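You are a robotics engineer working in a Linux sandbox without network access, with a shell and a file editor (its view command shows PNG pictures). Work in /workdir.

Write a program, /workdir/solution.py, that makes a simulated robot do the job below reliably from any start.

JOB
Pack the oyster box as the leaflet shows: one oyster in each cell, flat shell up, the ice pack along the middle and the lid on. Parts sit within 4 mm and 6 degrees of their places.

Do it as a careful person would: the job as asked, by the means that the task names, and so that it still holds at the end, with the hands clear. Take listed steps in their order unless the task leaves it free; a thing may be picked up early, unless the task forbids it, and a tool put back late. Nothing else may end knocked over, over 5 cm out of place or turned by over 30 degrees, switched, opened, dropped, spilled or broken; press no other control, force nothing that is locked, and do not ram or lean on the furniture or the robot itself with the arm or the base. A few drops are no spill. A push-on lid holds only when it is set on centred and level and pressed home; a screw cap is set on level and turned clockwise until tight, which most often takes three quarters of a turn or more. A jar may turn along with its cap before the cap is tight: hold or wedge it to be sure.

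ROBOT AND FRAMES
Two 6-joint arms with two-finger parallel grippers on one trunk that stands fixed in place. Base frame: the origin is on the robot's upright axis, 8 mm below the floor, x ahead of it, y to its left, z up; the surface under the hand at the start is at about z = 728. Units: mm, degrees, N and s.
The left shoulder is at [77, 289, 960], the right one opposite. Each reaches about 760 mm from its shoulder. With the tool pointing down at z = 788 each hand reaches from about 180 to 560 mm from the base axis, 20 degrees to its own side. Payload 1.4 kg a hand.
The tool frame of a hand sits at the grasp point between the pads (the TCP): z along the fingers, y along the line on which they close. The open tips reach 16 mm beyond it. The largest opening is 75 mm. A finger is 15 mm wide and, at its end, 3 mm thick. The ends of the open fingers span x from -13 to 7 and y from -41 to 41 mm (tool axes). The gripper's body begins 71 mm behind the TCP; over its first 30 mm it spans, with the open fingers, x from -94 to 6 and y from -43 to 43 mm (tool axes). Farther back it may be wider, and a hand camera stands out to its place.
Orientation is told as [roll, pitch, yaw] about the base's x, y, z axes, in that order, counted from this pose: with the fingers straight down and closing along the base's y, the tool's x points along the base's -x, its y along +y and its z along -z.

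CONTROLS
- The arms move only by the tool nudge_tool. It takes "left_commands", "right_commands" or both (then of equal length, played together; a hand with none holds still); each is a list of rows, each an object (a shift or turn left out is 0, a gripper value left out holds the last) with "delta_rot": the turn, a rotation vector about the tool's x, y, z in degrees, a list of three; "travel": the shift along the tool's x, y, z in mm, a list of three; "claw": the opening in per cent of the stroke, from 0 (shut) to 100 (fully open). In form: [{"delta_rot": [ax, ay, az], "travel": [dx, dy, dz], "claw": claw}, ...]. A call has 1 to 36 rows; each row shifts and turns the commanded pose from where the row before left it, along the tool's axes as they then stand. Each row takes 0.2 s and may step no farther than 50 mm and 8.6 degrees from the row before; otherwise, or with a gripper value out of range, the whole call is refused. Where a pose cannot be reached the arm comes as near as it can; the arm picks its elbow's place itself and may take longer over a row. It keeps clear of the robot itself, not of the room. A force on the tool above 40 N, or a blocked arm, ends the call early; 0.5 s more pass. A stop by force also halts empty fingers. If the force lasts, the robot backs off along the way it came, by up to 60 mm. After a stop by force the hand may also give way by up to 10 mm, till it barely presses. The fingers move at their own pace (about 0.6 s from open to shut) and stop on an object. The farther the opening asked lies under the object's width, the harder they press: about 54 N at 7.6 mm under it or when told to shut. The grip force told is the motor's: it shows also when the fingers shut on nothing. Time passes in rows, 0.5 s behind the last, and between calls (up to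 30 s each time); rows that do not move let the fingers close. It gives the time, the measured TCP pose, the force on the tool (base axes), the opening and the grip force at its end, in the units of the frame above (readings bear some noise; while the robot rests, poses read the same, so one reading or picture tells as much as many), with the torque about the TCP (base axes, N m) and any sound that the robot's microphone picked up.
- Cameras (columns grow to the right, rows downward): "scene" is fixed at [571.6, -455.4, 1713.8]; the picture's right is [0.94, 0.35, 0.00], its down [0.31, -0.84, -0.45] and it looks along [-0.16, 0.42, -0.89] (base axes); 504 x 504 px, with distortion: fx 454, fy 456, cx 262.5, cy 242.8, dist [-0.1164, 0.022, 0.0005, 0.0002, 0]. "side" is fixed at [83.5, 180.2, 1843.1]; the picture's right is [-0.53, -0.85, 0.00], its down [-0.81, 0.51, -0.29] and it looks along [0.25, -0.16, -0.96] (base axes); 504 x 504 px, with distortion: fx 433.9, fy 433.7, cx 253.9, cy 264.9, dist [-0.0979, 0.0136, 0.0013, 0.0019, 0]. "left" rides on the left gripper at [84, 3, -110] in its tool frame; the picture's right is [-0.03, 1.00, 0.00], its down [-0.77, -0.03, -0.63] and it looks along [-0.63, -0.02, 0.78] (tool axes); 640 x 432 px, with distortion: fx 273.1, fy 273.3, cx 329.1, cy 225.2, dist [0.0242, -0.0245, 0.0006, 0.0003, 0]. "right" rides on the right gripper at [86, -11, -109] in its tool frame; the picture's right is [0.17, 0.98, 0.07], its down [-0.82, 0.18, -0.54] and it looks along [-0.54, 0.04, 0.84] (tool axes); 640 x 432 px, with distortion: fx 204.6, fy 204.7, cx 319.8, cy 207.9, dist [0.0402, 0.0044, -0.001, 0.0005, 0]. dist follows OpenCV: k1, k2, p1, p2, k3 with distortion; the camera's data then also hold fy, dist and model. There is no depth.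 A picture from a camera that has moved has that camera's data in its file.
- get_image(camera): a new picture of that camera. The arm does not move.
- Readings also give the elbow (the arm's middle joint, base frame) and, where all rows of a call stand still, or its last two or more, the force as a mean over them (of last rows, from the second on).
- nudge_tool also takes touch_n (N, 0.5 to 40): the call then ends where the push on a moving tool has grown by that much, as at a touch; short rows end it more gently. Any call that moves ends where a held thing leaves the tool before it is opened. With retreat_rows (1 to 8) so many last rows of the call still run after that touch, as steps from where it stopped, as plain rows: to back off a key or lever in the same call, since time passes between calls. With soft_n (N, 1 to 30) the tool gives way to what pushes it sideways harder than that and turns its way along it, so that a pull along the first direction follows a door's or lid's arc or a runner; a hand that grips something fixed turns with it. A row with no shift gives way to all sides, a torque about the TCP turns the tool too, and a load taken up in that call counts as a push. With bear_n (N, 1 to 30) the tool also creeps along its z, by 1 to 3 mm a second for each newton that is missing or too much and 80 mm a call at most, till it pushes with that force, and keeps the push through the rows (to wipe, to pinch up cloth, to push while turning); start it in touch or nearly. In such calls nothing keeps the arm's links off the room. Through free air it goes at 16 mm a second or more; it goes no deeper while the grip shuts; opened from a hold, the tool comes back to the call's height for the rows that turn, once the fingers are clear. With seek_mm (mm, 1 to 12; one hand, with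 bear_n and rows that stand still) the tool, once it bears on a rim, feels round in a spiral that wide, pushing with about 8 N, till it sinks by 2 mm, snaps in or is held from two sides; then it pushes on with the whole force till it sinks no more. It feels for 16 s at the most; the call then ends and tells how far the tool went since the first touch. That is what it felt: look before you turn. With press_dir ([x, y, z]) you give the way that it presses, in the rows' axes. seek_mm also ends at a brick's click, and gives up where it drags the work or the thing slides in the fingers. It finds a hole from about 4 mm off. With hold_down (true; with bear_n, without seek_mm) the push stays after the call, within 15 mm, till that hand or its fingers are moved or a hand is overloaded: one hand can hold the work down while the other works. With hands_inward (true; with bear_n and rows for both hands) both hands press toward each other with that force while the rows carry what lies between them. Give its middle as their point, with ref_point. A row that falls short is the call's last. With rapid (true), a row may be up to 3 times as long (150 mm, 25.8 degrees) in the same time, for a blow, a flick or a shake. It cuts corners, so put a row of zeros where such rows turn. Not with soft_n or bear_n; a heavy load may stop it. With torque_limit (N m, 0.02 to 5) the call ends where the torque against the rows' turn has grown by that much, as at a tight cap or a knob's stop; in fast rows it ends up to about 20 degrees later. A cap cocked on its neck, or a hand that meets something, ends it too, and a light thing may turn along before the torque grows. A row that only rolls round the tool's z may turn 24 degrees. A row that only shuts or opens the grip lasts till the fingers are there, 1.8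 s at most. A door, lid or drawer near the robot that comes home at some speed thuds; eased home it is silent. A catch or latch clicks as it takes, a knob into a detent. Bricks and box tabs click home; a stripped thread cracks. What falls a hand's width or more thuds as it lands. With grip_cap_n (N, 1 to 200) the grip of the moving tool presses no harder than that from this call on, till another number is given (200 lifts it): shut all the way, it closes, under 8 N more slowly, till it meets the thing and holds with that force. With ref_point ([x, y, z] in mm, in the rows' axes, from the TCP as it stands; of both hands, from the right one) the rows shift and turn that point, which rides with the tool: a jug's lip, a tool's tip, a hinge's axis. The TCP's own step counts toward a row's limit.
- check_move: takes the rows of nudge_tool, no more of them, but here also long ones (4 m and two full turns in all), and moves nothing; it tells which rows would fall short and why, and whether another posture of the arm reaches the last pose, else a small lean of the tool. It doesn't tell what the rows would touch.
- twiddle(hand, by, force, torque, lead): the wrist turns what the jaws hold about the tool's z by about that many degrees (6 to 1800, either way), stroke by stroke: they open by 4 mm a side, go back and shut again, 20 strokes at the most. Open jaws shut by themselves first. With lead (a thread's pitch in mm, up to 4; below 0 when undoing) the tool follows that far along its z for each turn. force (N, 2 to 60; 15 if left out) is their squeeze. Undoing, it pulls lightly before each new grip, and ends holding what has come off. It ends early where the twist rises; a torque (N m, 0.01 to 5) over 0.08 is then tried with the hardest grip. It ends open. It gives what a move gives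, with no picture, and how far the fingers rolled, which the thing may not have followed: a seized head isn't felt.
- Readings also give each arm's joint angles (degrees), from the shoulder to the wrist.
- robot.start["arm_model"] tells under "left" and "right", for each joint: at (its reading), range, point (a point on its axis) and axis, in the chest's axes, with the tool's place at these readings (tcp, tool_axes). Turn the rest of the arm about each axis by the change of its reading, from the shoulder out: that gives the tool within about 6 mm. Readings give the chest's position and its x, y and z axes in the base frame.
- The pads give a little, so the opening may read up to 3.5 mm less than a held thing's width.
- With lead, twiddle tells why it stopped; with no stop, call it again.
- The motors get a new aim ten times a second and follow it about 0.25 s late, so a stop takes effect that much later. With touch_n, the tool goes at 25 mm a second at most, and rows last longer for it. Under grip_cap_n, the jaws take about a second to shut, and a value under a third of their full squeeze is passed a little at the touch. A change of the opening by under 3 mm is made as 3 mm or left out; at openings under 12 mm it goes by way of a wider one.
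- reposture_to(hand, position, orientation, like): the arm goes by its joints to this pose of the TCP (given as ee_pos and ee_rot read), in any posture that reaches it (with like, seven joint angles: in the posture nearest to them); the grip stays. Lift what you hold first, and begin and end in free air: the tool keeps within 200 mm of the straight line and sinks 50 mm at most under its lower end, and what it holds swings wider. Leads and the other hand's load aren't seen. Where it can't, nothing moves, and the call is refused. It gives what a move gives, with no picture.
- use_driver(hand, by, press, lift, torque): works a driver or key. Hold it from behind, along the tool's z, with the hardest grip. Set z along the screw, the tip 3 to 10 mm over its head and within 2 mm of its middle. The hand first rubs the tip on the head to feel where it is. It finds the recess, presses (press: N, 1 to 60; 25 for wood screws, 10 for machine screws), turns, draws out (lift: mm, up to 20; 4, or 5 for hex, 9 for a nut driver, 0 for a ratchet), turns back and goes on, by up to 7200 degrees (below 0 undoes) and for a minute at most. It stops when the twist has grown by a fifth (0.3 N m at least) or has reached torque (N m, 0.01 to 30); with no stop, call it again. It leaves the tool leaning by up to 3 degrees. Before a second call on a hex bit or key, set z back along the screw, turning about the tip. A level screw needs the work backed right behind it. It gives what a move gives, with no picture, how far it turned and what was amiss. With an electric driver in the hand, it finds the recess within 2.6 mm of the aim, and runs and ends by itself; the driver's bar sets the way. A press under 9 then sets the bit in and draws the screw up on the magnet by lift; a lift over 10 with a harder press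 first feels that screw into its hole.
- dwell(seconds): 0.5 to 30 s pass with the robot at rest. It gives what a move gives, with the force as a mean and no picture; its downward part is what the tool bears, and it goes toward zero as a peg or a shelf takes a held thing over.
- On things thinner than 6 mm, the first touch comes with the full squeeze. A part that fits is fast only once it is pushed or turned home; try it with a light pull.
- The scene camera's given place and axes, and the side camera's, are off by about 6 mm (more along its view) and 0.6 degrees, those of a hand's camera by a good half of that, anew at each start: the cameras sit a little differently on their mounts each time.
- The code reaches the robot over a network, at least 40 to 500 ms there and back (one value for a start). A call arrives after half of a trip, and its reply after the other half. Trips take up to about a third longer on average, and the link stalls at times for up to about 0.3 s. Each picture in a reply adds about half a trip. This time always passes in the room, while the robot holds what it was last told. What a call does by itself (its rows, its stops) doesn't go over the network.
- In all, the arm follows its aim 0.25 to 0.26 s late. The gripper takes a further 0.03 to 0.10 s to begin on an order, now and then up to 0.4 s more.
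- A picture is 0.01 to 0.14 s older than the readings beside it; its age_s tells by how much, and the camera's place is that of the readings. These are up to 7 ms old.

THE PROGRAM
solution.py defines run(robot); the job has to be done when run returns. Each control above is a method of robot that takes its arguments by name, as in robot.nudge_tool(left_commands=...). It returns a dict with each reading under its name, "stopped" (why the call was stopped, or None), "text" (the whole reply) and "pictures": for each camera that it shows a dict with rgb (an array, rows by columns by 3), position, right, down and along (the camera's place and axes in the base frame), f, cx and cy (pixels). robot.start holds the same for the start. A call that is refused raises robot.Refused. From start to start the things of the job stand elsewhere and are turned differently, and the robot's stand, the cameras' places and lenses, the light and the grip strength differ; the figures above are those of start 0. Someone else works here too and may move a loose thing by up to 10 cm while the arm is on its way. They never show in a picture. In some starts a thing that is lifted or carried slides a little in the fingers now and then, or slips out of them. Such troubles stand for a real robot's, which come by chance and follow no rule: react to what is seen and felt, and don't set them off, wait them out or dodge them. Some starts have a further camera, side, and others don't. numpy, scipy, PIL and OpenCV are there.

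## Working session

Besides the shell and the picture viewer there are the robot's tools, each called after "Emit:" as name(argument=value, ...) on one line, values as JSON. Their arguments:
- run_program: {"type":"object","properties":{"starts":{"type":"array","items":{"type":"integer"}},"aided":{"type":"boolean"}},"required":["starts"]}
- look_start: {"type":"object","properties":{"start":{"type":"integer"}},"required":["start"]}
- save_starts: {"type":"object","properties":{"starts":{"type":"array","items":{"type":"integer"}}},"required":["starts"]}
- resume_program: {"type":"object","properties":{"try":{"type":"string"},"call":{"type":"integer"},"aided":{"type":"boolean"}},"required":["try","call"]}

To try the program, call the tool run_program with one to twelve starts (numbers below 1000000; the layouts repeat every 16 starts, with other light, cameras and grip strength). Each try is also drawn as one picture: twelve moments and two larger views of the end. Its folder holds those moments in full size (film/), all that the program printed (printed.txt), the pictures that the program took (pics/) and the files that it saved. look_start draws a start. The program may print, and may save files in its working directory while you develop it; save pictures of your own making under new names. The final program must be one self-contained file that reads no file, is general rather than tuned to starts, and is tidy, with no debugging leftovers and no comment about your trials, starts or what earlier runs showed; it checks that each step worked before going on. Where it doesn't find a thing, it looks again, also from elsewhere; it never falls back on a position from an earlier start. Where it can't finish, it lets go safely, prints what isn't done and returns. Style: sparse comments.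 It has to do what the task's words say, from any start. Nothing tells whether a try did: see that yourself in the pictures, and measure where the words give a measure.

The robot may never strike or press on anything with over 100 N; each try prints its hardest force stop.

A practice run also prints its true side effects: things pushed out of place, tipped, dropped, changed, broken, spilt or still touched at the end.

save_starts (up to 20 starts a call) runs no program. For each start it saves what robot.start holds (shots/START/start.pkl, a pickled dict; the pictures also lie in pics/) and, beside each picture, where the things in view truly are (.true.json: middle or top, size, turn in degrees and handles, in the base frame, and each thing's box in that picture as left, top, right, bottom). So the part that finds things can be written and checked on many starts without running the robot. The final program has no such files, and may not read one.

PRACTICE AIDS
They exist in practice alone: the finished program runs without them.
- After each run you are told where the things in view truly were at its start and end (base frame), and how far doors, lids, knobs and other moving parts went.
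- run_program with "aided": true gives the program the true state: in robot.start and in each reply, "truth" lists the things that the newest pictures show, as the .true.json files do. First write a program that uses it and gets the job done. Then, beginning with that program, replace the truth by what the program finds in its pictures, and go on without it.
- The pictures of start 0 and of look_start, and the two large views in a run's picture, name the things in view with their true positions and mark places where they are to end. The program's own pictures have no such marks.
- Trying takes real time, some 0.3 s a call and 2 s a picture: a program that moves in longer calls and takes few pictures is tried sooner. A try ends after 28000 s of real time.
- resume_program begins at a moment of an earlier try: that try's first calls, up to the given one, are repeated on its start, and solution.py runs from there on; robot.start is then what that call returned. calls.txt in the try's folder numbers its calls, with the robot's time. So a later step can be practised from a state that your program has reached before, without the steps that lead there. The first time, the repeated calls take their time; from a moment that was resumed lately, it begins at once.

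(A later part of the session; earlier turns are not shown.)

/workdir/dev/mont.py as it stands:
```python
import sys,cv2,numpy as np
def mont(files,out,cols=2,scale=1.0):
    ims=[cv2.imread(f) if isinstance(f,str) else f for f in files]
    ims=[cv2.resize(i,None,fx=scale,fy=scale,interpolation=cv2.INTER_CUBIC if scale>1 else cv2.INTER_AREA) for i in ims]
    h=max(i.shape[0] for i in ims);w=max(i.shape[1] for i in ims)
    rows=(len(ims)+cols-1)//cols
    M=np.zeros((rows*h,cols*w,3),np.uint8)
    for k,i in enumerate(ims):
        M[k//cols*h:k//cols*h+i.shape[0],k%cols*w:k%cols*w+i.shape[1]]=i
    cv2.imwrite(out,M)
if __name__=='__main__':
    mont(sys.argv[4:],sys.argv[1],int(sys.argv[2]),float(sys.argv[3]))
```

Emit:
run_program(starts=[128,129,130,131,132,133,134,135,136,137])

```text
start 128: the program ran to its end; ended at 1121 s after 431 calls; force stops 0; side effects: none; picture: runs/052_start128/film.png
truly, at the start (base frame, mm): oyster box middle [394.0, 88.0, 763.0], turned 166.0 degrees; long divider middle [554.0, 348.0, 757.0], turned -101.0 degrees; short divider middle [590.0, 341.0, 757.0], turned 79.0 degrees; short divider middle [625.0, 334.0, 757.0], turned 79.0 degrees; cupped oyster middle [371.0, -134.0, 752.0], turned 101.0 degrees; cupped oyster middle [352.0, -214.0, 752.0], turned 51.0 degrees; cupped oyster middle [311.0, -285.0, 752.0], turned 19.0 degrees; cupped oyster middle [283.0, -98.0, 752.0], turned 19.0 degrees; cupped oyster middle [249.0, -181.0, 752.0], turned 19.0 degrees; cupped oyster middle [227.0, -263.0, 752.0], turned -131.0 degrees; ice pack middle [560.0, -279.0, 737.0], turned 97.0 degrees; box lid middle [406.0, 375.0, 743.0], turned -104.0 degrees; ice pan middle [302.0, -196.0, 738.0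], turned -110.0 degrees; divider block middle [590.0, 341.0, 739.0], turned -101.0 degrees; leaflet middle [721.0, 23.0, 853.0], turned -97.0 degrees
truly, at the end (base frame, mm): oyster box middle [390.0, 95.0, 763.0], turned 167.0 degrees; long divider middle [390.0, 95.0, 754.0], turned 167.0 degrees; short divider middle [350.0, 104.0, 754.0], turned 77.0 degrees; short divider middle [431.0, 85.0, 754.0], turned -103.0 degrees; cupped oyster middle [460.0, 23.0, 747.0], turned 166.0 degrees; cupped oyster middle [380.0, 43.0, 747.0], turned 166.0 degrees; cupped oyster middle [297.0, 63.0, 747.0], turned 166.0 degrees; cupped oyster middle [403.0, 146.0, 747.0], turned 165.0 degrees; cupped oyster middle [483.0, 125.0, 747.0], turned 166.0 degrees; cupped oyster middle [322.0, 166.0, 747.0], turned 167.0 degrees; ice pack middle [389.0, 95.0, 783.0], turned 167.0 degrees; box lid middle [391.0, 95.0, 805.0], turned 167.0 degrees; ice pan middle [302.0, -196.0, 738.0], turned -110.0 degrees; divider block middle [592.0, 341.0, 739.0], turned -102.0 degrees; yellow gift tin middle [187.0, -786.0, 739.0], turned -13.0 degrees
The box is packed and closed.

start 129: the program ran to its end; ended at 1433 s after 578 calls; force stops 0; side effects: none; picture: runs/052_start129/film.png
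truly, at the start (base frame, mm): oyster box middle [472.0, 80.0, 755.0], turned -178.0 degrees; long divider middle [629.0, 352.0, 748.0], turned -104.0 degrees; short divider middle [666.0, 343.0, 748.0], turned 76.0 degrees; short divider middle [702.0, 333.0, 748.0], turned 76.0 degrees; cupped oyster middle [429.0, -122.0, 743.0], turned -162.0 degrees; cupped oyster middle [411.0, -224.0, 743.0], turned -82.0 degrees; cupped oyster middle [389.0, -297.0, 743.0], turned -66.0 degrees; cupped oyster middle [330.0, -128.0, 743.0], turned -102.0 degrees; cupped oyster middle [307.0, -205.0, 743.0], turned 81.0 degrees; cupped oyster middle [277.0, -294.0, 743.0], turned -83.0 degrees; ice pack middle [571.0, -294.0, 728.0], turned -74.0 degrees; box lid middle [467.0, 395.0, 734.0], turned -103.0 degrees; ice pan middle [364.0, -206.0, 728.0], turned -102.0 degrees
truly, at the end (base frame, mm): oyster box middle [454.0, 108.0, 755.0], turned 168.0 degrees; long divider middle [454.0, 107.0, 745.0], turned 168.0 degrees; short divider middle [497.0, 99.0, 745.0], turned -102.0 degrees; short divider middle [412.0, 116.0, 745.0], turned 78.0 degrees; cupped oyster middle [551.0, 145.0, 738.0], turned -11.0 degrees; cupped oyster middle [530.0, 35.0, 738.0], turned -10.0 degrees; cupped oyster middle [441.0, 55.0, 738.0], turned -12.0 degrees; cupped oyster middle [465.0, 161.0, 738.0], turned -13.0 degrees; cupped oyster middle [379.0, 181.0, 738.0], turned -12.0 degrees; cupped oyster middle [356.0, 73.0, 738.0], turned -10.0 degrees; ice pack middle [453.0, 108.0, 775.0], turned -12.0 degrees; box lid middle [454.0, 108.0, 798.0], turned 168.0 degrees; ice pan middle [364.0, -206.0, 728.0], turned -102.0 degrees; yellow gift tin middle [301.0, -831.0, 729.0],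 turned -71.0 degrees
Trying again: the oyster is not where it was.
The box is packed and closed.

start 130: the program ran to its end; ended at 1274 s after 499 calls; force stops 0; side effects: none; picture: runs/052_start130/film.png
truly, at the start (base frame, mm): oyster box middle [419.0, 125.0, 761.0], turned -91.0 degrees; long divider middle [624.0, 442.0, 747.0], turned -92.0 degrees; short divider middle [672.0, 441.0, 755.0], turned 88.0 degrees; short divider middle [708.0, 439.0, 755.0], turned 88.0 degrees; cupped oyster middle [481.0, -124.0, 751.0], turned -123.0 degrees; cupped oyster middle [460.0, -200.0, 751.0], turned -147.0 degrees; cupped oyster middle [439.0, -289.0, 751.0], turned 120.0 degrees; cupped oyster middle [378.0, -96.0, 751.0], turned -180.0 degrees; cupped oyster middle [361.0, -176.0, 751.0], turned 105.0 degrees; cupped oyster middle [326.0, -280.0, 751.0], turned -160.0 degrees; ice pack middle [702.0, -209.0, 736.0], turned -121.0 degrees; box lid middle [464.0, 415.0, 742.0], turned -81.0 degrees; ice pan middle [393.0, -201.0, 737.0], turned -103.0 degrees; divider block middle [672.0, 441.0, 738.0], turned -92.0 degrees; yellow gift tin middle [302.0, -829.0, 738.0], turned -65.0 degrees
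truly, at the end (base frame, mm): oyster box middle [412.0, 132.0, 761.0], turned -91.0 degrees; long divider middle [412.0, 131.0, 752.0], turned -91.0 degrees; short divider middle [412.0, 91.0, 752.0], turned -1.0 degrees; short divider middle [413.0, 172.0, 752.0], turned 179.0 degrees; cupped oyster middle [460.0, 48.0, 746.0], turned -90.0 degrees; cupped oyster middle [361.0, 133.0, 746.0], turned -91.0 degrees; cupped oyster middle [464.0, 210.0, 746.0], turned -92.0 degrees; cupped oyster middle [461.0, 130.0, 746.0], turned -92.0 degrees; cupped oyster middle [363.0, 215.0, 746.0], turned -92.0 degrees; cupped oyster middle [360.0, 50.0, 746.0], turned -91.0 degrees; ice pack middle [412.0, 130.0, 780.0], turned -91.0 degrees; box lid middle [412.0, 132.0, 802.0], turned 89.0 degrees; ice pan middle [393.0, -201.0, 737.0], turned -103.0 degrees; yellow gift tin middle [302.0, -829.0, 738.0], turned -65.0 degrees; divider block middle [671.0, 439.0, 738.0], turned -92.0 degrees
Trying again: the lid caught on something.
The box is packed and closed.

start 131: the program ran to its end; ended at 1403 s after 491 calls; force stops 0; side effects: none; picture: runs/052_start131/film.png
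truly, at the start (base frame, mm): oyster box middle [343.0, 253.0, 746.0], turned -168.0 degrees; long divider middle [375.0, 563.0, 739.0], turned -84.0 degrees; short divider middle [410.0, 566.0, 739.0], turned 96.0 degrees; short divider middle [445.0, 570.0, 739.0], turned 96.0 degrees; cupped oyster middle [399.0, 33.0, 735.0], turned -57.0 degrees; cupped oyster middle [403.0, -29.0, 735.0], turned -80.0 degrees; cupped oyster middle [414.0, -124.0, 735.0], turned -100.0 degrees; cupped oyster middle [291.0, 24.0, 735.0], turned 146.0 degrees; cupped oyster middle [318.0, -83.0, 735.0], turned -72.0 degrees; cupped oyster middle [327.0, -149.0, 735.0], turned 134.0 degrees; ice pack middle [590.0, -35.0, 721.0], turned 111.0 degrees; box lid middle [215.0, 547.0, 727.0], turned -83.0 degrees; ice pan middle [360.0, -56.0, 721.0], turned -76.0 degrees; leaflet middle [643.0, 342.0, 836.0], turned -79.0 degrees; divider block middle [410.0, 566.0, 722.0], turned -84.0 degrees
truly, at the end (base frame, mm): oyster box middle [335.0, 249.0, 746.0], turned -167.0 degrees; long divider middle [335.0, 249.0, 736.0], turned -167.0 degrees; short divider middle [296.0, 240.0, 736.0], turned -77.0 degrees; short divider middle [374.0, 259.0, 736.0], turned -77.0 degrees; cupped oyster middle [347.0, 200.0, 730.0], turned -167.0 degrees; cupped oyster middle [402.0, 317.0, 730.0], turned -166.0 degrees; cupped oyster middle [426.0, 220.0, 730.0], turned -167.0 degrees; cupped oyster middle [244.0, 281.0, 730.0], turned -166.0 degrees; cupped oyster middle [323.0, 300.0, 730.0], turned -167.0 degrees; cupped oyster middle [267.0, 182.0, 730.0], turned -166.0 degrees; ice pack middle [333.0, 251.0, 765.0], turned -167.0 degrees; box lid middle [335.0, 249.0, 786.0], turned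 -167.0 degrees; divider block middle [412.0, 567.0, 722.0], turned -85.0 degrees; yellow gift tin middle [483.0, -639.0, 723.0], turned 37.0 degrees; leaflet middle [643.0, 342.0, 836.0], turned -79.0 degrees
The box is packed and closed.

start 132: the program ran to its end; ended at 1415 s after 585 calls; force stops 0; side effects: none; picture: runs/052_start132/film.png
truly, at the start (base frame, mm): oyster box middle [476.0, 128.0, 750.0], turned -7.0 degrees; long divider middle [574.0, 465.0, 744.0], turned -89.0 degrees; short divider middle [610.0, 465.0, 744.0], turned 91.0 degrees; short divider middle [646.0, 465.0, 744.0], turned 91.0 degrees; cupped oyster middle [525.0, -121.0, 738.0], turned 18.0 degrees; cupped oyster middle [495.0, -184.0, 738.0], turned 62.0 degrees; cupped oyster middle [500.0, -266.0, 738.0], turned -12.0 degrees; cupped oyster middle [412.0, -92.0, 738.0], turned 41.0 degrees; cupped oyster middle [394.0, -162.0, 738.0], turned -163.0 degrees; cupped oyster middle [377.0, -255.0, 738.0], turned -89.0 degrees; ice pack middle [728.0, -130.0, 725.0], turned 160.0 degrees; box lid middle [425.0, 452.0, 731.0], turned 91.0 degrees; yellow gift tin middle [453.0, -725.0, 727.0], turned 18.0 degrees; ice pan middle [447.0, -173.0, 724.0], turned -102.0 degrees; divider block middle [610.0, 465.0, 726.0], turned -89.0 degrees
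truly, at the end (base frame, mm): oyster box middle [471.0, 143.0, 750.0], turned -6.0 degrees; long divider middle [471.0, 143.0, 741.0], turned 174.0 degrees; short divider middle [430.0, 148.0, 741.0], turned 84.0 degrees; short divider middle [512.0, 139.0, 741.0], turned -96.0 degrees; cupped oyster middle [476.0, 194.0, 734.0], turned -6.0 degrees; cupped oyster middle [547.0, 83.0, 734.0], turned -6.0 degrees; cupped oyster middle [466.0, 94.0, 734.0], turned -4.0 degrees; cupped oyster middle [393.0, 204.0, 734.0], turned -6.0 degrees; cupped oyster middle [557.0, 185.0, 734.0], turned -7.0 degrees; cupped oyster middle [383.0, 101.0, 734.0], turned -8.0 degrees; ice pack middle [471.0, 143.0, 769.0], turned 174.0 degrees; box lid middle [470.0, 143.0, 791.0], turned -6.0 degrees; yellow gift tin middle [453.0, -725.0, 727.0], turned 18.0 degrees; divider block middle [610.0, 461.0, 726.0], turned -90.0 degrees; ice pan middle [447.0, -173.0, 724.0], turned -102.0 degrees
Trying again: the right arm was stopped: stopped in row 6 (right hand): the held thing left the tool; the commanded pose is now the measured one.
The box is packed and closed.

start 133: the program ran to its end; ended at 1476 s after 567 calls; force stops 0; side effects: none; picture: runs/052_start133/film.png
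truly, at the start (base frame, mm): oyster box middle [350.0, 322.0, 761.0], turned 99.0 degrees; long divider middle [341.0, 602.0, 755.0], turned -89.0 degrees; short divider middle [375.0, 603.0, 755.0], turned 91.0 degrees; short divider middle [409.0, 604.0, 755.0], turned 91.0 degrees; cupped oyster middle [366.0, 39.0, 750.0], turned -77.0 degrees; cupped oyster middle [397.0, -47.0, 750.0], turned 81.0 degrees; cupped oyster middle [430.0, -99.0, 750.0], turned -91.0 degrees; cupped oyster middle [277.0, 23.0, 750.0], turned -161.0 degrees; cupped oyster middle [290.0, -67.0, 750.0], turned -18.0 degrees; cupped oyster middle [327.0, -158.0, 750.0], turned -134.0 degrees; ice pack middle [663.0, -4.0, 737.0], turned -133.0 degrees; box lid middle [148.0, 596.0, 742.0], turned -71.0 degrees; ice pan middle [344.0, -51.0, 737.0], turned -74.0 degrees; divider block middle [375.0, 603.0, 738.0], turned -89.0 degrees; leaflet middle [623.0, 453.0, 853.0], turned -73.0 degrees
truly, at the end (base frame, mm): oyster box middle [344.0, 316.0, 761.0], turned 98.0 degrees; long divider middle [343.0, 317.0, 752.0], turned 98.0 degrees; short divider middle [338.0, 354.0, 752.0], turned 8.0 degrees; short divider middle [349.0, 278.0, 752.0], turned 8.0 degrees; cupped oyster middle [390.0, 324.0, 745.0], turned -81.0 degrees; cupped oyster middle [308.0, 234.0, 745.0], turned -81.0 degrees; cupped oyster middle [379.0, 400.0, 745.0], turned -81.0 degrees; cupped oyster middle [294.0, 310.0, 745.0], turned -81.0 degrees; cupped oyster middle [285.0, 385.0, 745.0], turned -81.0 degrees; cupped oyster middle [401.0, 246.0, 745.0], turned -84.0 degrees; ice pack middle [343.0, 316.0, 779.0], turned -82.0 degrees; box lid middle [344.0, 317.0, 799.0], turned 98.0 degrees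; divider block middle [374.0, 603.0, 738.0], turned -89.0 degrees; yellow gift tin middle [459.0, -599.0, 740.0], turned 8.0 degrees; leaflet middle [623.0, 453.0, 853.0], turned -73.0 degrees; blue gift box left inner wall middle [517.0, -756.0, 729.0], turned to 0.0 degrees (shut 90.0, open 0.0)
truly, parts that move: blue gift box left inner wall turns from 90 (shut) to 0 (open) degrees: 0 at the start, 0 to 0 on the way, 0 at the end
Trying again: the oyster is not where it was.
Trying again: the left arm was stopped: stopped in row 7 (left hand): the held thing left the tool; the commanded pose is now the measured one.
The box is packed and closed.

start 134: the program ran to its end; ended at 1398 s after 526 calls; force stops 0; side effects: none; picture: runs/052_start134/film.png
truly, at the start (base frame, mm): oyster box middle [437.0, 142.0, 743.0], turned -173.0 degrees; long divider middle [542.0, 415.0, 737.0], turned -102.0 degrees; short divider middle [574.0, 408.0, 737.0], turned 78.0 degrees; short divider middle [607.0, 401.0, 737.0], turned 78.0 degrees; cupped oyster middle [367.0, -126.0, 734.0], turned -87.0 degrees; cupped oyster middle [367.0, -215.0, 734.0], turned -159.0 degrees; cupped oyster middle [343.0, -305.0, 734.0], turned 168.0 degrees; cupped oyster middle [270.0, -130.0, 734.0], turned -90.0 degrees; cupped oyster middle [251.0, -217.0, 734.0], turned -17.0 degrees; cupped oyster middle [228.0, -319.0, 734.0], turned -120.0 degrees; ice pack middle [598.0, -197.0, 720.0], turned 81.0 degrees; box lid middle [378.0, 481.0, 725.0], turned -102.0 degrees; ice pan middle [309.0, -222.0, 721.0], turned -97.0 degrees; divider block middle [574.0, 408.0, 721.0], turned -102.0 degrees; leaflet middle [739.0, 154.0, 836.0], turned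 -95.0 degrees
truly, at the end (base frame, mm): oyster box middle [430.0, 156.0, 743.0], turned -173.0 degrees; long divider middle [430.0, 156.0, 735.0], turned -173.0 degrees; short divider middle [468.0, 161.0, 735.0], turned -83.0 degrees; short divider middle [392.0, 152.0, 735.0], turned 97.0 degrees; cupped oyster middle [501.0, 212.0, 728.0], turned 7.0 degrees; cupped oyster middle [436.0, 107.0, 728.0], turned 7.0 degrees; cupped oyster middle [359.0, 98.0, 728.0], turned 7.0 degrees; cupped oyster middle [424.0, 205.0, 728.0], turned 7.0 degrees; cupped oyster middle [512.0, 119.0, 728.0], turned 8.0 degrees; cupped oyster middle [347.0, 196.0, 728.0], turned 8.0 degrees; ice pack middle [428.0, 155.0, 761.0], turned 8.0 degrees; box lid middle [430.0, 156.0, 782.0], turned -173.0 degrees; ice pan middle [309.0, -225.0, 721.0], turned -97.0 degrees; divider block middle [577.0, 408.0, 721.0], turned -102.0 degrees; yellow gift tin middle [273.0, -812.0, 723.0], turned 43.0 degrees
The box is packed and closed.

start 135: the program ran to its end; ended at 1502 s after 581 calls; force stops 0; side effects: none; picture: runs/052_start135/film.png
truly, at the start (base frame, mm): oyster box middle [395.0, 243.0, 755.0], turned 124.0 degrees; long divider middle [506.0, 578.0, 748.0], turned -66.0 degrees; short divider middle [541.0, 593.0, 748.0], turned 114.0 degrees; short divider middle [575.0, 609.0, 748.0], turned 114.0 degrees; cupped oyster middle [481.0, 4.0, 743.0], turned -83.0 degrees; cupped oyster middle [507.0, -85.0, 743.0], turned -65.0 degrees; cupped oyster middle [490.0, -170.0, 743.0], turned -127.0 degrees; cupped oyster middle [395.0, -9.0, 743.0], turned 151.0 degrees; cupped oyster middle [401.0, -91.0, 743.0], turned 115.0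 degrees; cupped oyster middle [384.0, -181.0, 743.0], turned -85.0 degrees; ice pack middle [731.0, -45.0, 728.0], turned -148.0 degrees; box lid middle [308.0, 565.0, 735.0], turned 106.0 degrees; ice pan middle [444.0, -95.0, 728.0], turned -81.0 degrees; divider block middle [541.0, 593.0, 730.0], turned -66.0 degrees; yellow gift tin middle [574.0, -632.0, 730.0], turned -35.0 degrees; leaflet middle [762.0, 273.0, 843.0], turned -73.0 degrees
truly, at the end (base frame, mm): oyster box middle [387.0, 245.0, 755.0], turned 124.0 degrees; long divider middle [387.0, 245.0, 745.0], turned -56.0 degrees; short divider middle [412.0, 209.0, 745.0], turned -146.0 degrees; short divider middle [363.0, 281.0, 745.0], turned -146.0 degrees; cupped oyster middle [432.0, 276.0, 738.0], turned -56.0 degrees; cupped oyster middle [392.0, 142.0, 738.0], turned -57.0 degrees; cupped oyster middle [341.0, 214.0, 738.0], turned -55.0 degrees; cupped oyster middle [383.0, 348.0, 738.0], turned -56.0 degrees; cupped oyster middle [292.0, 286.0, 738.0], turned -57.0 degrees; cupped oyster middle [479.0, 203.0, 738.0], turned -57.0 degrees; ice pack middle [388.0, 245.0, 776.0], turned 124.0 degrees; box lid middle [387.0, 245.0, 799.0], turned -56.0 degrees; divider block middle [541.0, 589.0, 730.0], turned -67.0 degrees; yellow gift tin middle [574.0, -632.0, 730.0], turned -35.0 degrees
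Trying again: the left arm was stopped: stopped in row 10 (left hand): the held thing left the tool; the commanded pose is now the measured one.
The box is packed and closed.

start 136: the program ran to its end; ended at 1095 s after 449 calls; force stops 0; side effects: none; picture: runs/052_start136/film.png
truly, at the start (base frame, mm): oyster box middle [367.0, 100.0, 744.0], turned 11.0 degrees; long divider middle [460.0, 364.0, 738.0], turned -83.0 degrees; short divider middle [492.0, 383.0, 738.0], turned 96.0 degrees; short divider middle [525.0, 387.0, 738.0], turned 96.0 degrees; cupped oyster middle [443.0, -87.0, 734.0], turned -125.0 degrees; cupped oyster middle [427.0, -189.0, 734.0], turned -68.0 degrees; cupped oyster middle [469.0, -256.0, 734.0], turned -50.0 degrees; cupped oyster middle [324.0, -105.0, 734.0], turned -51.0 degrees; cupped oyster middle [322.0, -185.0, 734.0], turned 103.0 degrees; cupped oyster middle [321.0, -298.0, 734.0], turned 84.0 degrees; ice pack middle [556.0, -108.0, 720.0], turned -78.0 degrees; box lid middle [286.0, 390.0, 725.0], turned -83.0 degrees; ice pan middle [387.0, -194.0, 721.0], turned -82.0 degrees; divider block middle [492.0, 383.0, 721.0], turned -84.0 degrees; leaflet middle [713.0, 129.0, 836.0], turned -90.0 degrees
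truly, at the end (base frame, mm): oyster box middle [355.0, 115.0, 744.0], turned 11.0 degrees; long divider middle [355.0, 115.0, 735.0], turned -169.0 degrees; short divider middle [393.0, 123.0, 735.0], turned -79.0 degrees; short divider middle [317.0, 108.0, 735.0], turned -79.0 degrees; cupped oyster middle [286.0, 54.0, 728.0], turned 9.0 degrees; cupped oyster middle [363.0, 67.0, 728.0], turned 10.0 degrees; cupped oyster middle [269.0, 148.0, 728.0], turned 11.0 degrees; cupped oyster middle [422.0, 178.0, 728.0], turned 10.0 degrees; cupped oyster middle [345.0, 162.0, 728.0], turned 11.0 degrees; ice pack middle [353.0, 114.0, 762.0], turned 11.0 degrees; box lid middle [354.0, 115.0, 783.0], turned -169.0 degrees; divider block middle [491.0, 383.0, 721.0], turned -84.0 degrees; ice pan middle [387.0, -194.0, 721.0], turned -82.0 degrees
The box is packed and closed.

start 137: the program ran to its end; ended at 1402 s after 556 calls; force stops 0; side effects: none; picture: runs/052_start137/film.png
truly, at the start (base frame, mm): oyster box middle [326.0, 128.0, 745.0], turned -178.0 degrees; long divider middle [408.0, 474.0, 739.0], turned -68.0 degrees; short divider middle [440.0, 487.0, 739.0], turned 112.0 degrees; short divider middle [472.0, 500.0, 739.0], turned 112.0 degrees; cupped oyster middle [358.0, -93.0, 734.0], turned 72.0 degrees; cupped oyster middle [355.0, -183.0, 734.0], turned 14.0 degrees; cupped oyster middle [362.0, -269.0, 734.0], turned -97.0 degrees; cupped oyster middle [218.0, -121.0, 734.0], turned -101.0 degrees; cupped oyster middle [197.0, -209.0, 734.0], turned 110.0 degrees; cupped oyster middle [210.0, -290.0, 734.0], turned 77.0 degrees; ice pack middle [470.0, -206.0, 721.0], turned -93.0 degrees; box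 lid middle [252.0, 387.0, 727.0], turned -84.0 degrees; ice pan middle [279.0, -191.0, 721.0], turned -90.0 degrees; leaflet middle [617.0, 122.0, 836.0], turned -89.0 degrees; divider block middle [440.0, 487.0, 722.0], turned -68.0 degrees
truly, at the end (base frame, mm): oyster box middle [312.0, 60.0, 745.0], turned 179.0 degrees; long divider middle [312.0, 60.0, 736.0], turned 179.0 degrees; short divider middle [272.0, 61.0, 736.0], turned -91.0 degrees; short divider middle [352.0, 60.0, 736.0], turned -91.0 degrees; cupped oyster middle [391.0, 8.0, 730.0], turned -1.0 degrees; cupped oyster middle [311.0, 11.0, 730.0], turned -1.0 degrees; cupped oyster middle [231.0, 13.0, 730.0], turned -1.0 degrees; cupped oyster middle [315.0, 110.0, 730.0], turned 0.0 degrees; ice pack middle [313.0, 61.0, 764.0], turned 179.0 degrees; box lid middle [312.0, 60.0, 785.0], turned 179.0 degrees; divider block middle [441.0, 488.0, 722.0], turned -68.0 degrees; yellow gift tin middle [299.0, -729.0, 723.0], turned -56.0 degrees; ice pan middle [279.0, -191.0, 721.0], turned -90.0 degrees
Trying again: the oyster is not where it was.
Trying again: the box is not where it was.
The box is packed and closed.
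```

```bash
cd /workdir/dev; cat ev.py; python3 ev.py <<'E'
128|390 95 167|350 104 431 85|460 23 166 380 43 166 297 63 166 403 146 165 483 125 166 322 166 167|389 95 167|391 95 167
129|454 108 168|497 99 412 116|551 145 -11 530 35 -10 441 55 -12 465 161 -13 379 181 -12 356 73 -10|453 108 -12|454 108 168
130|412 132 -91|412 91 413 172|460 48 -90 361 133 -91 464 210 -92 461 130 -92 363 215 -92 360 50 -91|412 130 -91|412 132 89
131|335 249 -167|296 240 374 259|347 200 -167 402 317 -166 426 220 -167 244 281 -166 323 300 -167 267 182 -166|333 251 -167|335 249 -167
132|471 143 -6|430 148 512 139|476 194 -6 547 83 -6 466 94 -4 393 204 -6 557 185 -7 383 101 -8|471 143 174|470 143 -6
133|344 316 98|338 354 349 278|390 324 -81 308 234 -81 379 400 -81 294 310 -81 285 385 -81 401 246 -84|343 316 -82|344 317 98
134|430 156 -173|468 161 392 152|501 212 7 436 107 7 359 98 7 424 205 7 512 119 8 347 196 8|428 155 8|430 156 -173
135|387 245 124|412 209 363 281|432 276 -56 392 142 -57 341 214 -55 383 348 -56 292 286 -57 479 203 -57|388 245 124|387 245 -56
136|355 115 11|393 123 317 108|286 54 9 363 67 10 269 148 11 422 178 10 345 162 11|353 114 11|354 115 -169
137|312 60 179|272 61 352 60|391 8 -1 311 11 -1 231 13 -1 315 110 0|313 61 179|312 60 179
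E
ls ../runs/052_start137 ../runs/052_start137/film; ls ../runs/052_start137/pics | tail -30
```

```text
"""stdin lines: start k | box x y yaw | long x y | oysters x y yaw ... | ice x y yaw | lid x y yaw"""
import sys,numpy as np
np.set_printoptions(precision=1,suppress=True,linewidth=200)
C=np.array([(x,y) for x in(-83,0,83) for y in(-52,52)]);A=[];I=[]
for l in sys.stdin:
    f=[np.array(s.split(),float) for s in l.split('|')]
    if len(f)<6:continue
    (s,),b,sd,o,i,d=f;sd=sd.reshape(-1,2);c=b[:2] if len(sd)<2 else (b[:2]+sd.mean(0))/2;k=np.linalg.norm(sd-c,axis=1).mean()/41
    a=np.radians(b[2]);R=np.array([[np.cos(a),-np.sin(a)],[np.sin(a),np.cos(a)]]);o=o.reshape(-1,3);p=(o[:,:2]-c)@R
    j=[np.linalg.norm(C*k-x,axis=1).argmin() for x in p];e=p-C[j]*k;w=lambda y:(y-b[2]+90)%180-90
    A+=list(np.c_[e*np.sign(np.cos(np.radians(o[:,2:]-b[2]))),e*np.sign(C[j])]);I.append(np.r_[i[:2]-c,(i[:2]-c)@R*np.sign(np.cos(np.radians(i[2]-b[2])))])
    print(int(s),'k%.2f'%k,'oysters',np.linalg.norm(e,axis=1),'turn',abs(w(o[:,2])).max(),'ice %.1f'%np.linalg.norm(i[:2]-c),I[-1],w(i[2]),'lid %.1f'%np.linalg.norm(d[:2]-c),w(d[2]))
print(np.mean(A,0),np.std(A,0),np.mean(I,0),np.std(I,0))
128 k1.01 oysters [1.5 1.7 1.  0.9 2.5 2.1] turn 2.0 ice 1.3 [-1.2  0.2  1.3  0. ] 0.0 lid 0.8 0.0
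129 k1.06 oysters [1.8 1.5 2.1 0.9 1.5 1.3] turn 2.0 ice 1.3 [-1.2  0.2 -1.3 -0. ] 0.0 lid 0.4 0.0
130 k0.99 oysters [2.3 0.4 3.  2.7 0.8 0.9] turn 1.0 ice 1.8 [-0.2 -1.8  1.8 -0.2] 0.0 lid 0.4 0.0
131 k0.98 oysters [0.7 0.7 2.1 0.6 1.3 0.7] turn 1.0 ice 2.7 [-2.   1.8  1.6 -2.2] 0.0 lid 0.2 0.0
132 k1.01 oysters [1.4 1.7 2.8 0.4 2.9 1.2] turn 2.0 ice 0.2 [ 0.  -0.2 -0.   0.2] 0.0 lid 1.0 0.0
133 k0.94 oysters [2.3 2.4 2.2 1.7 1.2 1.8] turn 2.0 ice 0.8 [-0.8  0.  -0.1 -0.7] 0.0 lid 1.0 0.0
134 k0.93 oysters [1.9 1.1 0.6 0.6 1.7 1. ] turn 1.0 ice 2.4 [-2.  -1.2 -2.1 -1. ] 1.0 lid 0.2 0.0
135 k1.06 oysters [1.  1.6 0.5 1.2 1.2 3.3] turn 1.0 ice 0.8 [ 0.8  0.  -0.4 -0.6] 0.0 lid 0.2 0.0
136 k0.94 oysters [2.4 1.4 0.6 0.7 1.6] turn 2.0 ice 2.4 [-2.  -1.2 -2.2 -0.8] 0.0 lid 1.0 0.0
137 k0.98 oysters [1.1 1.5 2.2 2.3] turn 1.0 ice 1.2 [ 1.   0.8 -1.  -0.8] 0.0 lid 0.2 0.0
[-0.3 -0.2 -0.2 -0.6] [1.  1.3 0.8 1.2] [-0.8 -0.1 -0.3 -0.6] [1.1 1.  1.4 0.7]
../runs/052_start137:
calls.txt
film
film.png
pics
printed.txt
solution.py

../runs/052_start137/film:
00_0s.png
01_36s.png
02_77s.png
03_111s.png
04_207s.png
05_306s.png
06_430s.png
07_547s.png
08_791s.png
09_978s.png
10_1273s.png
11_1402s.png
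568_left.json
568_left.png
569_right.json
569_right.png
571_right.json
571_right.png
573_right.json
573_right.png
575_right.json
575_right.png
577_right.json
577_right.png
579_right.json
579_right.png
581_right.json
581_right.png
586_left.json
586_left.png
588_left.json
588_left.png
589_right.json
589_right.png
591_left.json
591_left.png
592_right.json
592_right.png
603_left.json
603_left.png
604_right.json
604_right.png
```

View /workdir/runs/052_start137/film.png

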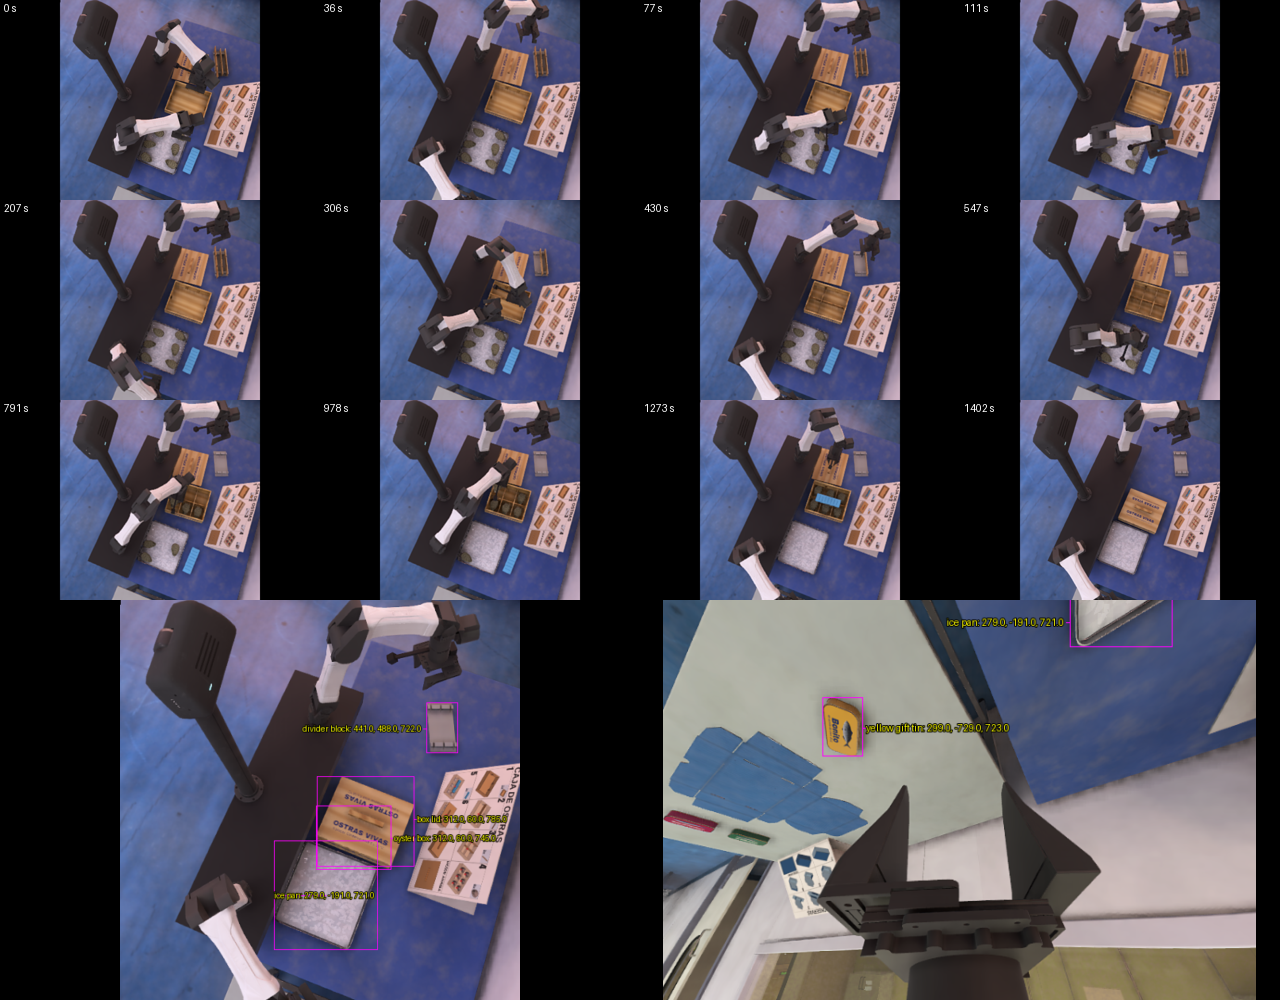

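```bash
cd /workdir/dev; cat pv.py; tail -75 ../runs/052_start137/calls.txt | cut -c1-140; ls ../runs/052_start137/pics | grep png | tail -32 | tr '\n' ' '; echo; ls ../runs/052_start136/pics | grep png | tail -32 | tr '\n' ' '
```

```text
import sys,glob,cv2,os
sys.path.insert(0,'/workdir/dev')
from mont import mont
r,a,b,cols,sc=sys.argv[1],int(sys.argv[2]),int(sys.argv[3]),int(sys.argv[4]),float(sys.argv[5])
G=[int(l.split()[0]) for l in open(f'/workdir/runs/{r}/calls.txt') if 'get_image' in l]
F=sorted(f for f in glob.glob(f'/workdir/runs/{r}/pics/*.png') if '/000_' not in f)
I=[]
for g,f in zip(G,F):
    if a<=g<=b:
        i=cv2.imread(f);cv2.putText(i,f'{g} {os.path.basename(f)[:-4]}',(5,28),0,1,(0,255,255),2);I.append(i)
print(len(G),len(F),len(I));mont(I,'/workdir/v/a.png',cols,sc)
482 1204.4 s nudge_tool
483 1206.0 s nudge_tool
484 1208.4 s nudge_tool
485 1208.5 s get_image
486 1208.6 s get_image
487 1211.1 s nudge_tool
488 1213.4 s nudge_tool
489 1213.5 s get_image
490 1213.6 s get_image
491 1215.1 s nudge_tool
492 1217.5 s nudge_tool
493 1219.4 s nudge_tool
494 1220.2 s nudge_tool
495 1220.3 s get_image
496 1220.5 s get_image
497 1230.9 s nudge_tool
498 1237.4 s nudge_tool
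499 1237.5 s get_image
500 1248.8 s nudge_tool
501 1249.6 s nudge_tool
502 1256.8 s nudge_tool
503 1256.9 s get_image
504 1266.1 s nudge_tool
505 1268.9 s nudge_tool
506 1269.0 s get_image
507 1271.2 s nudge_tool
508 1271.2 s get_image
509 1273.0 s nudge_tool
510 1275.2 s nudge_tool
511 1276.8 s nudge_tool
512 1278.3 s nudge_tool
513 1279.9 s nudge_tool
514 1281.3 s nudge_tool
515 1284.3 s nudge_tool
516 1290.3 s nudge_tool
517 1290.4 s get_image
518 1298.1 s nudge_tool
519 1298.1 s get_image
520 1298.3 s get_image
521 1303.0 s nudge_tool
522 1303.1 s get_image
523 1306.3 s nudge_tool
524 1306.4 s get_image
525 1313.8 s nudge_tool
526 1313.9 s get_image
527 1321.2 s nudge_tool
528 1321.3 s get_image
529 1330.5 s nudge_tool
530 1330.6 s get_image
531 1333.9 s nudge_tool
532 1333.9 s get_image
533 1349.7 s nudge_tool
534 1351.5 s nudge_tool
535 1354.8 s nudge_tool
536 1354.8 s get_image
537 1363.1 s nudge_tool
538 1363.2 s get_image
539 1363.3 s get_image
540 1366.7 s nudge_tool
541 1366.8 s get_image
542 1366.9 s get_image
543 1368.8 s nudge_tool
544 1370.4 s nudge_tool
545 1372.2 s nudge_tool
546 1379.8 s nudge_tool
547 1382.0 s nudge_tool
548 1383.4 s nudge_tool
549 1384.4 s nudge_tool
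550 1386.8 s nudge_tool
551 1388.5 s nudge_tool
552 1389.5 s nudge_tool
553 1389.6 s get_image
554 1389.7 s get_image
555 1395.9 s nudge_tool
556 1401.8 s nudge_tool
515_right.png 516_left.png 520_right.png 521_left.png 526_right.png 527_left.png 533_right.png 534_left.png 537_right.png 538_left.png 543_right.png 544_left.png 547_right.png 551_left.png 554_left.png 556_left.png 566_left.png 568_left.png 569_right.png 571_right.png 573_right.png 575_right.png 577_right.png 579_right.png 581_right.png 586_left.png 588_left.png 589_right.png 591_left.png 592_right.png 603_left.png 604_right.png 
394_left.png 402_left.png 405_left.png 410_left.png 413_left.png 418_left.png 421_right.png 423_right.png 430_right.png 432_right.png 433_left.png 436_right.png 437_left.png 441_right.png 442_left.png 447_right.png 448_left.png 453_right.png 454_left.png 460_right.png 461_left.png 464_right.png 467_left.png 469_left.png 471_left.png 478_left.png 480_left.png 481_right.png 483_left.png 484_right.png 493_left.png 494_right.png 
```

```bash
cd /workdir/dev; python3 - <<'E'
import cv2,sys
from mont import mont
I=[]
for r,n in [('137','547_right'),('137','551_left'),('137','554_left'),('137','556_left'),('137','566_left'),('137','571_right'),('137','575_right'),('136','464_right'),('136','467_left')]:
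    i=cv2.imread(f'/workdir/runs/052_start{r}/pics/{n}.png');cv2.putText(i,f'{r} {n}',(5,28),0,1,(0,255,255),2);I.append(i)
mont(I,'/workdir/v/a.png',3,0.9)
E
```

```text
(no output)
```

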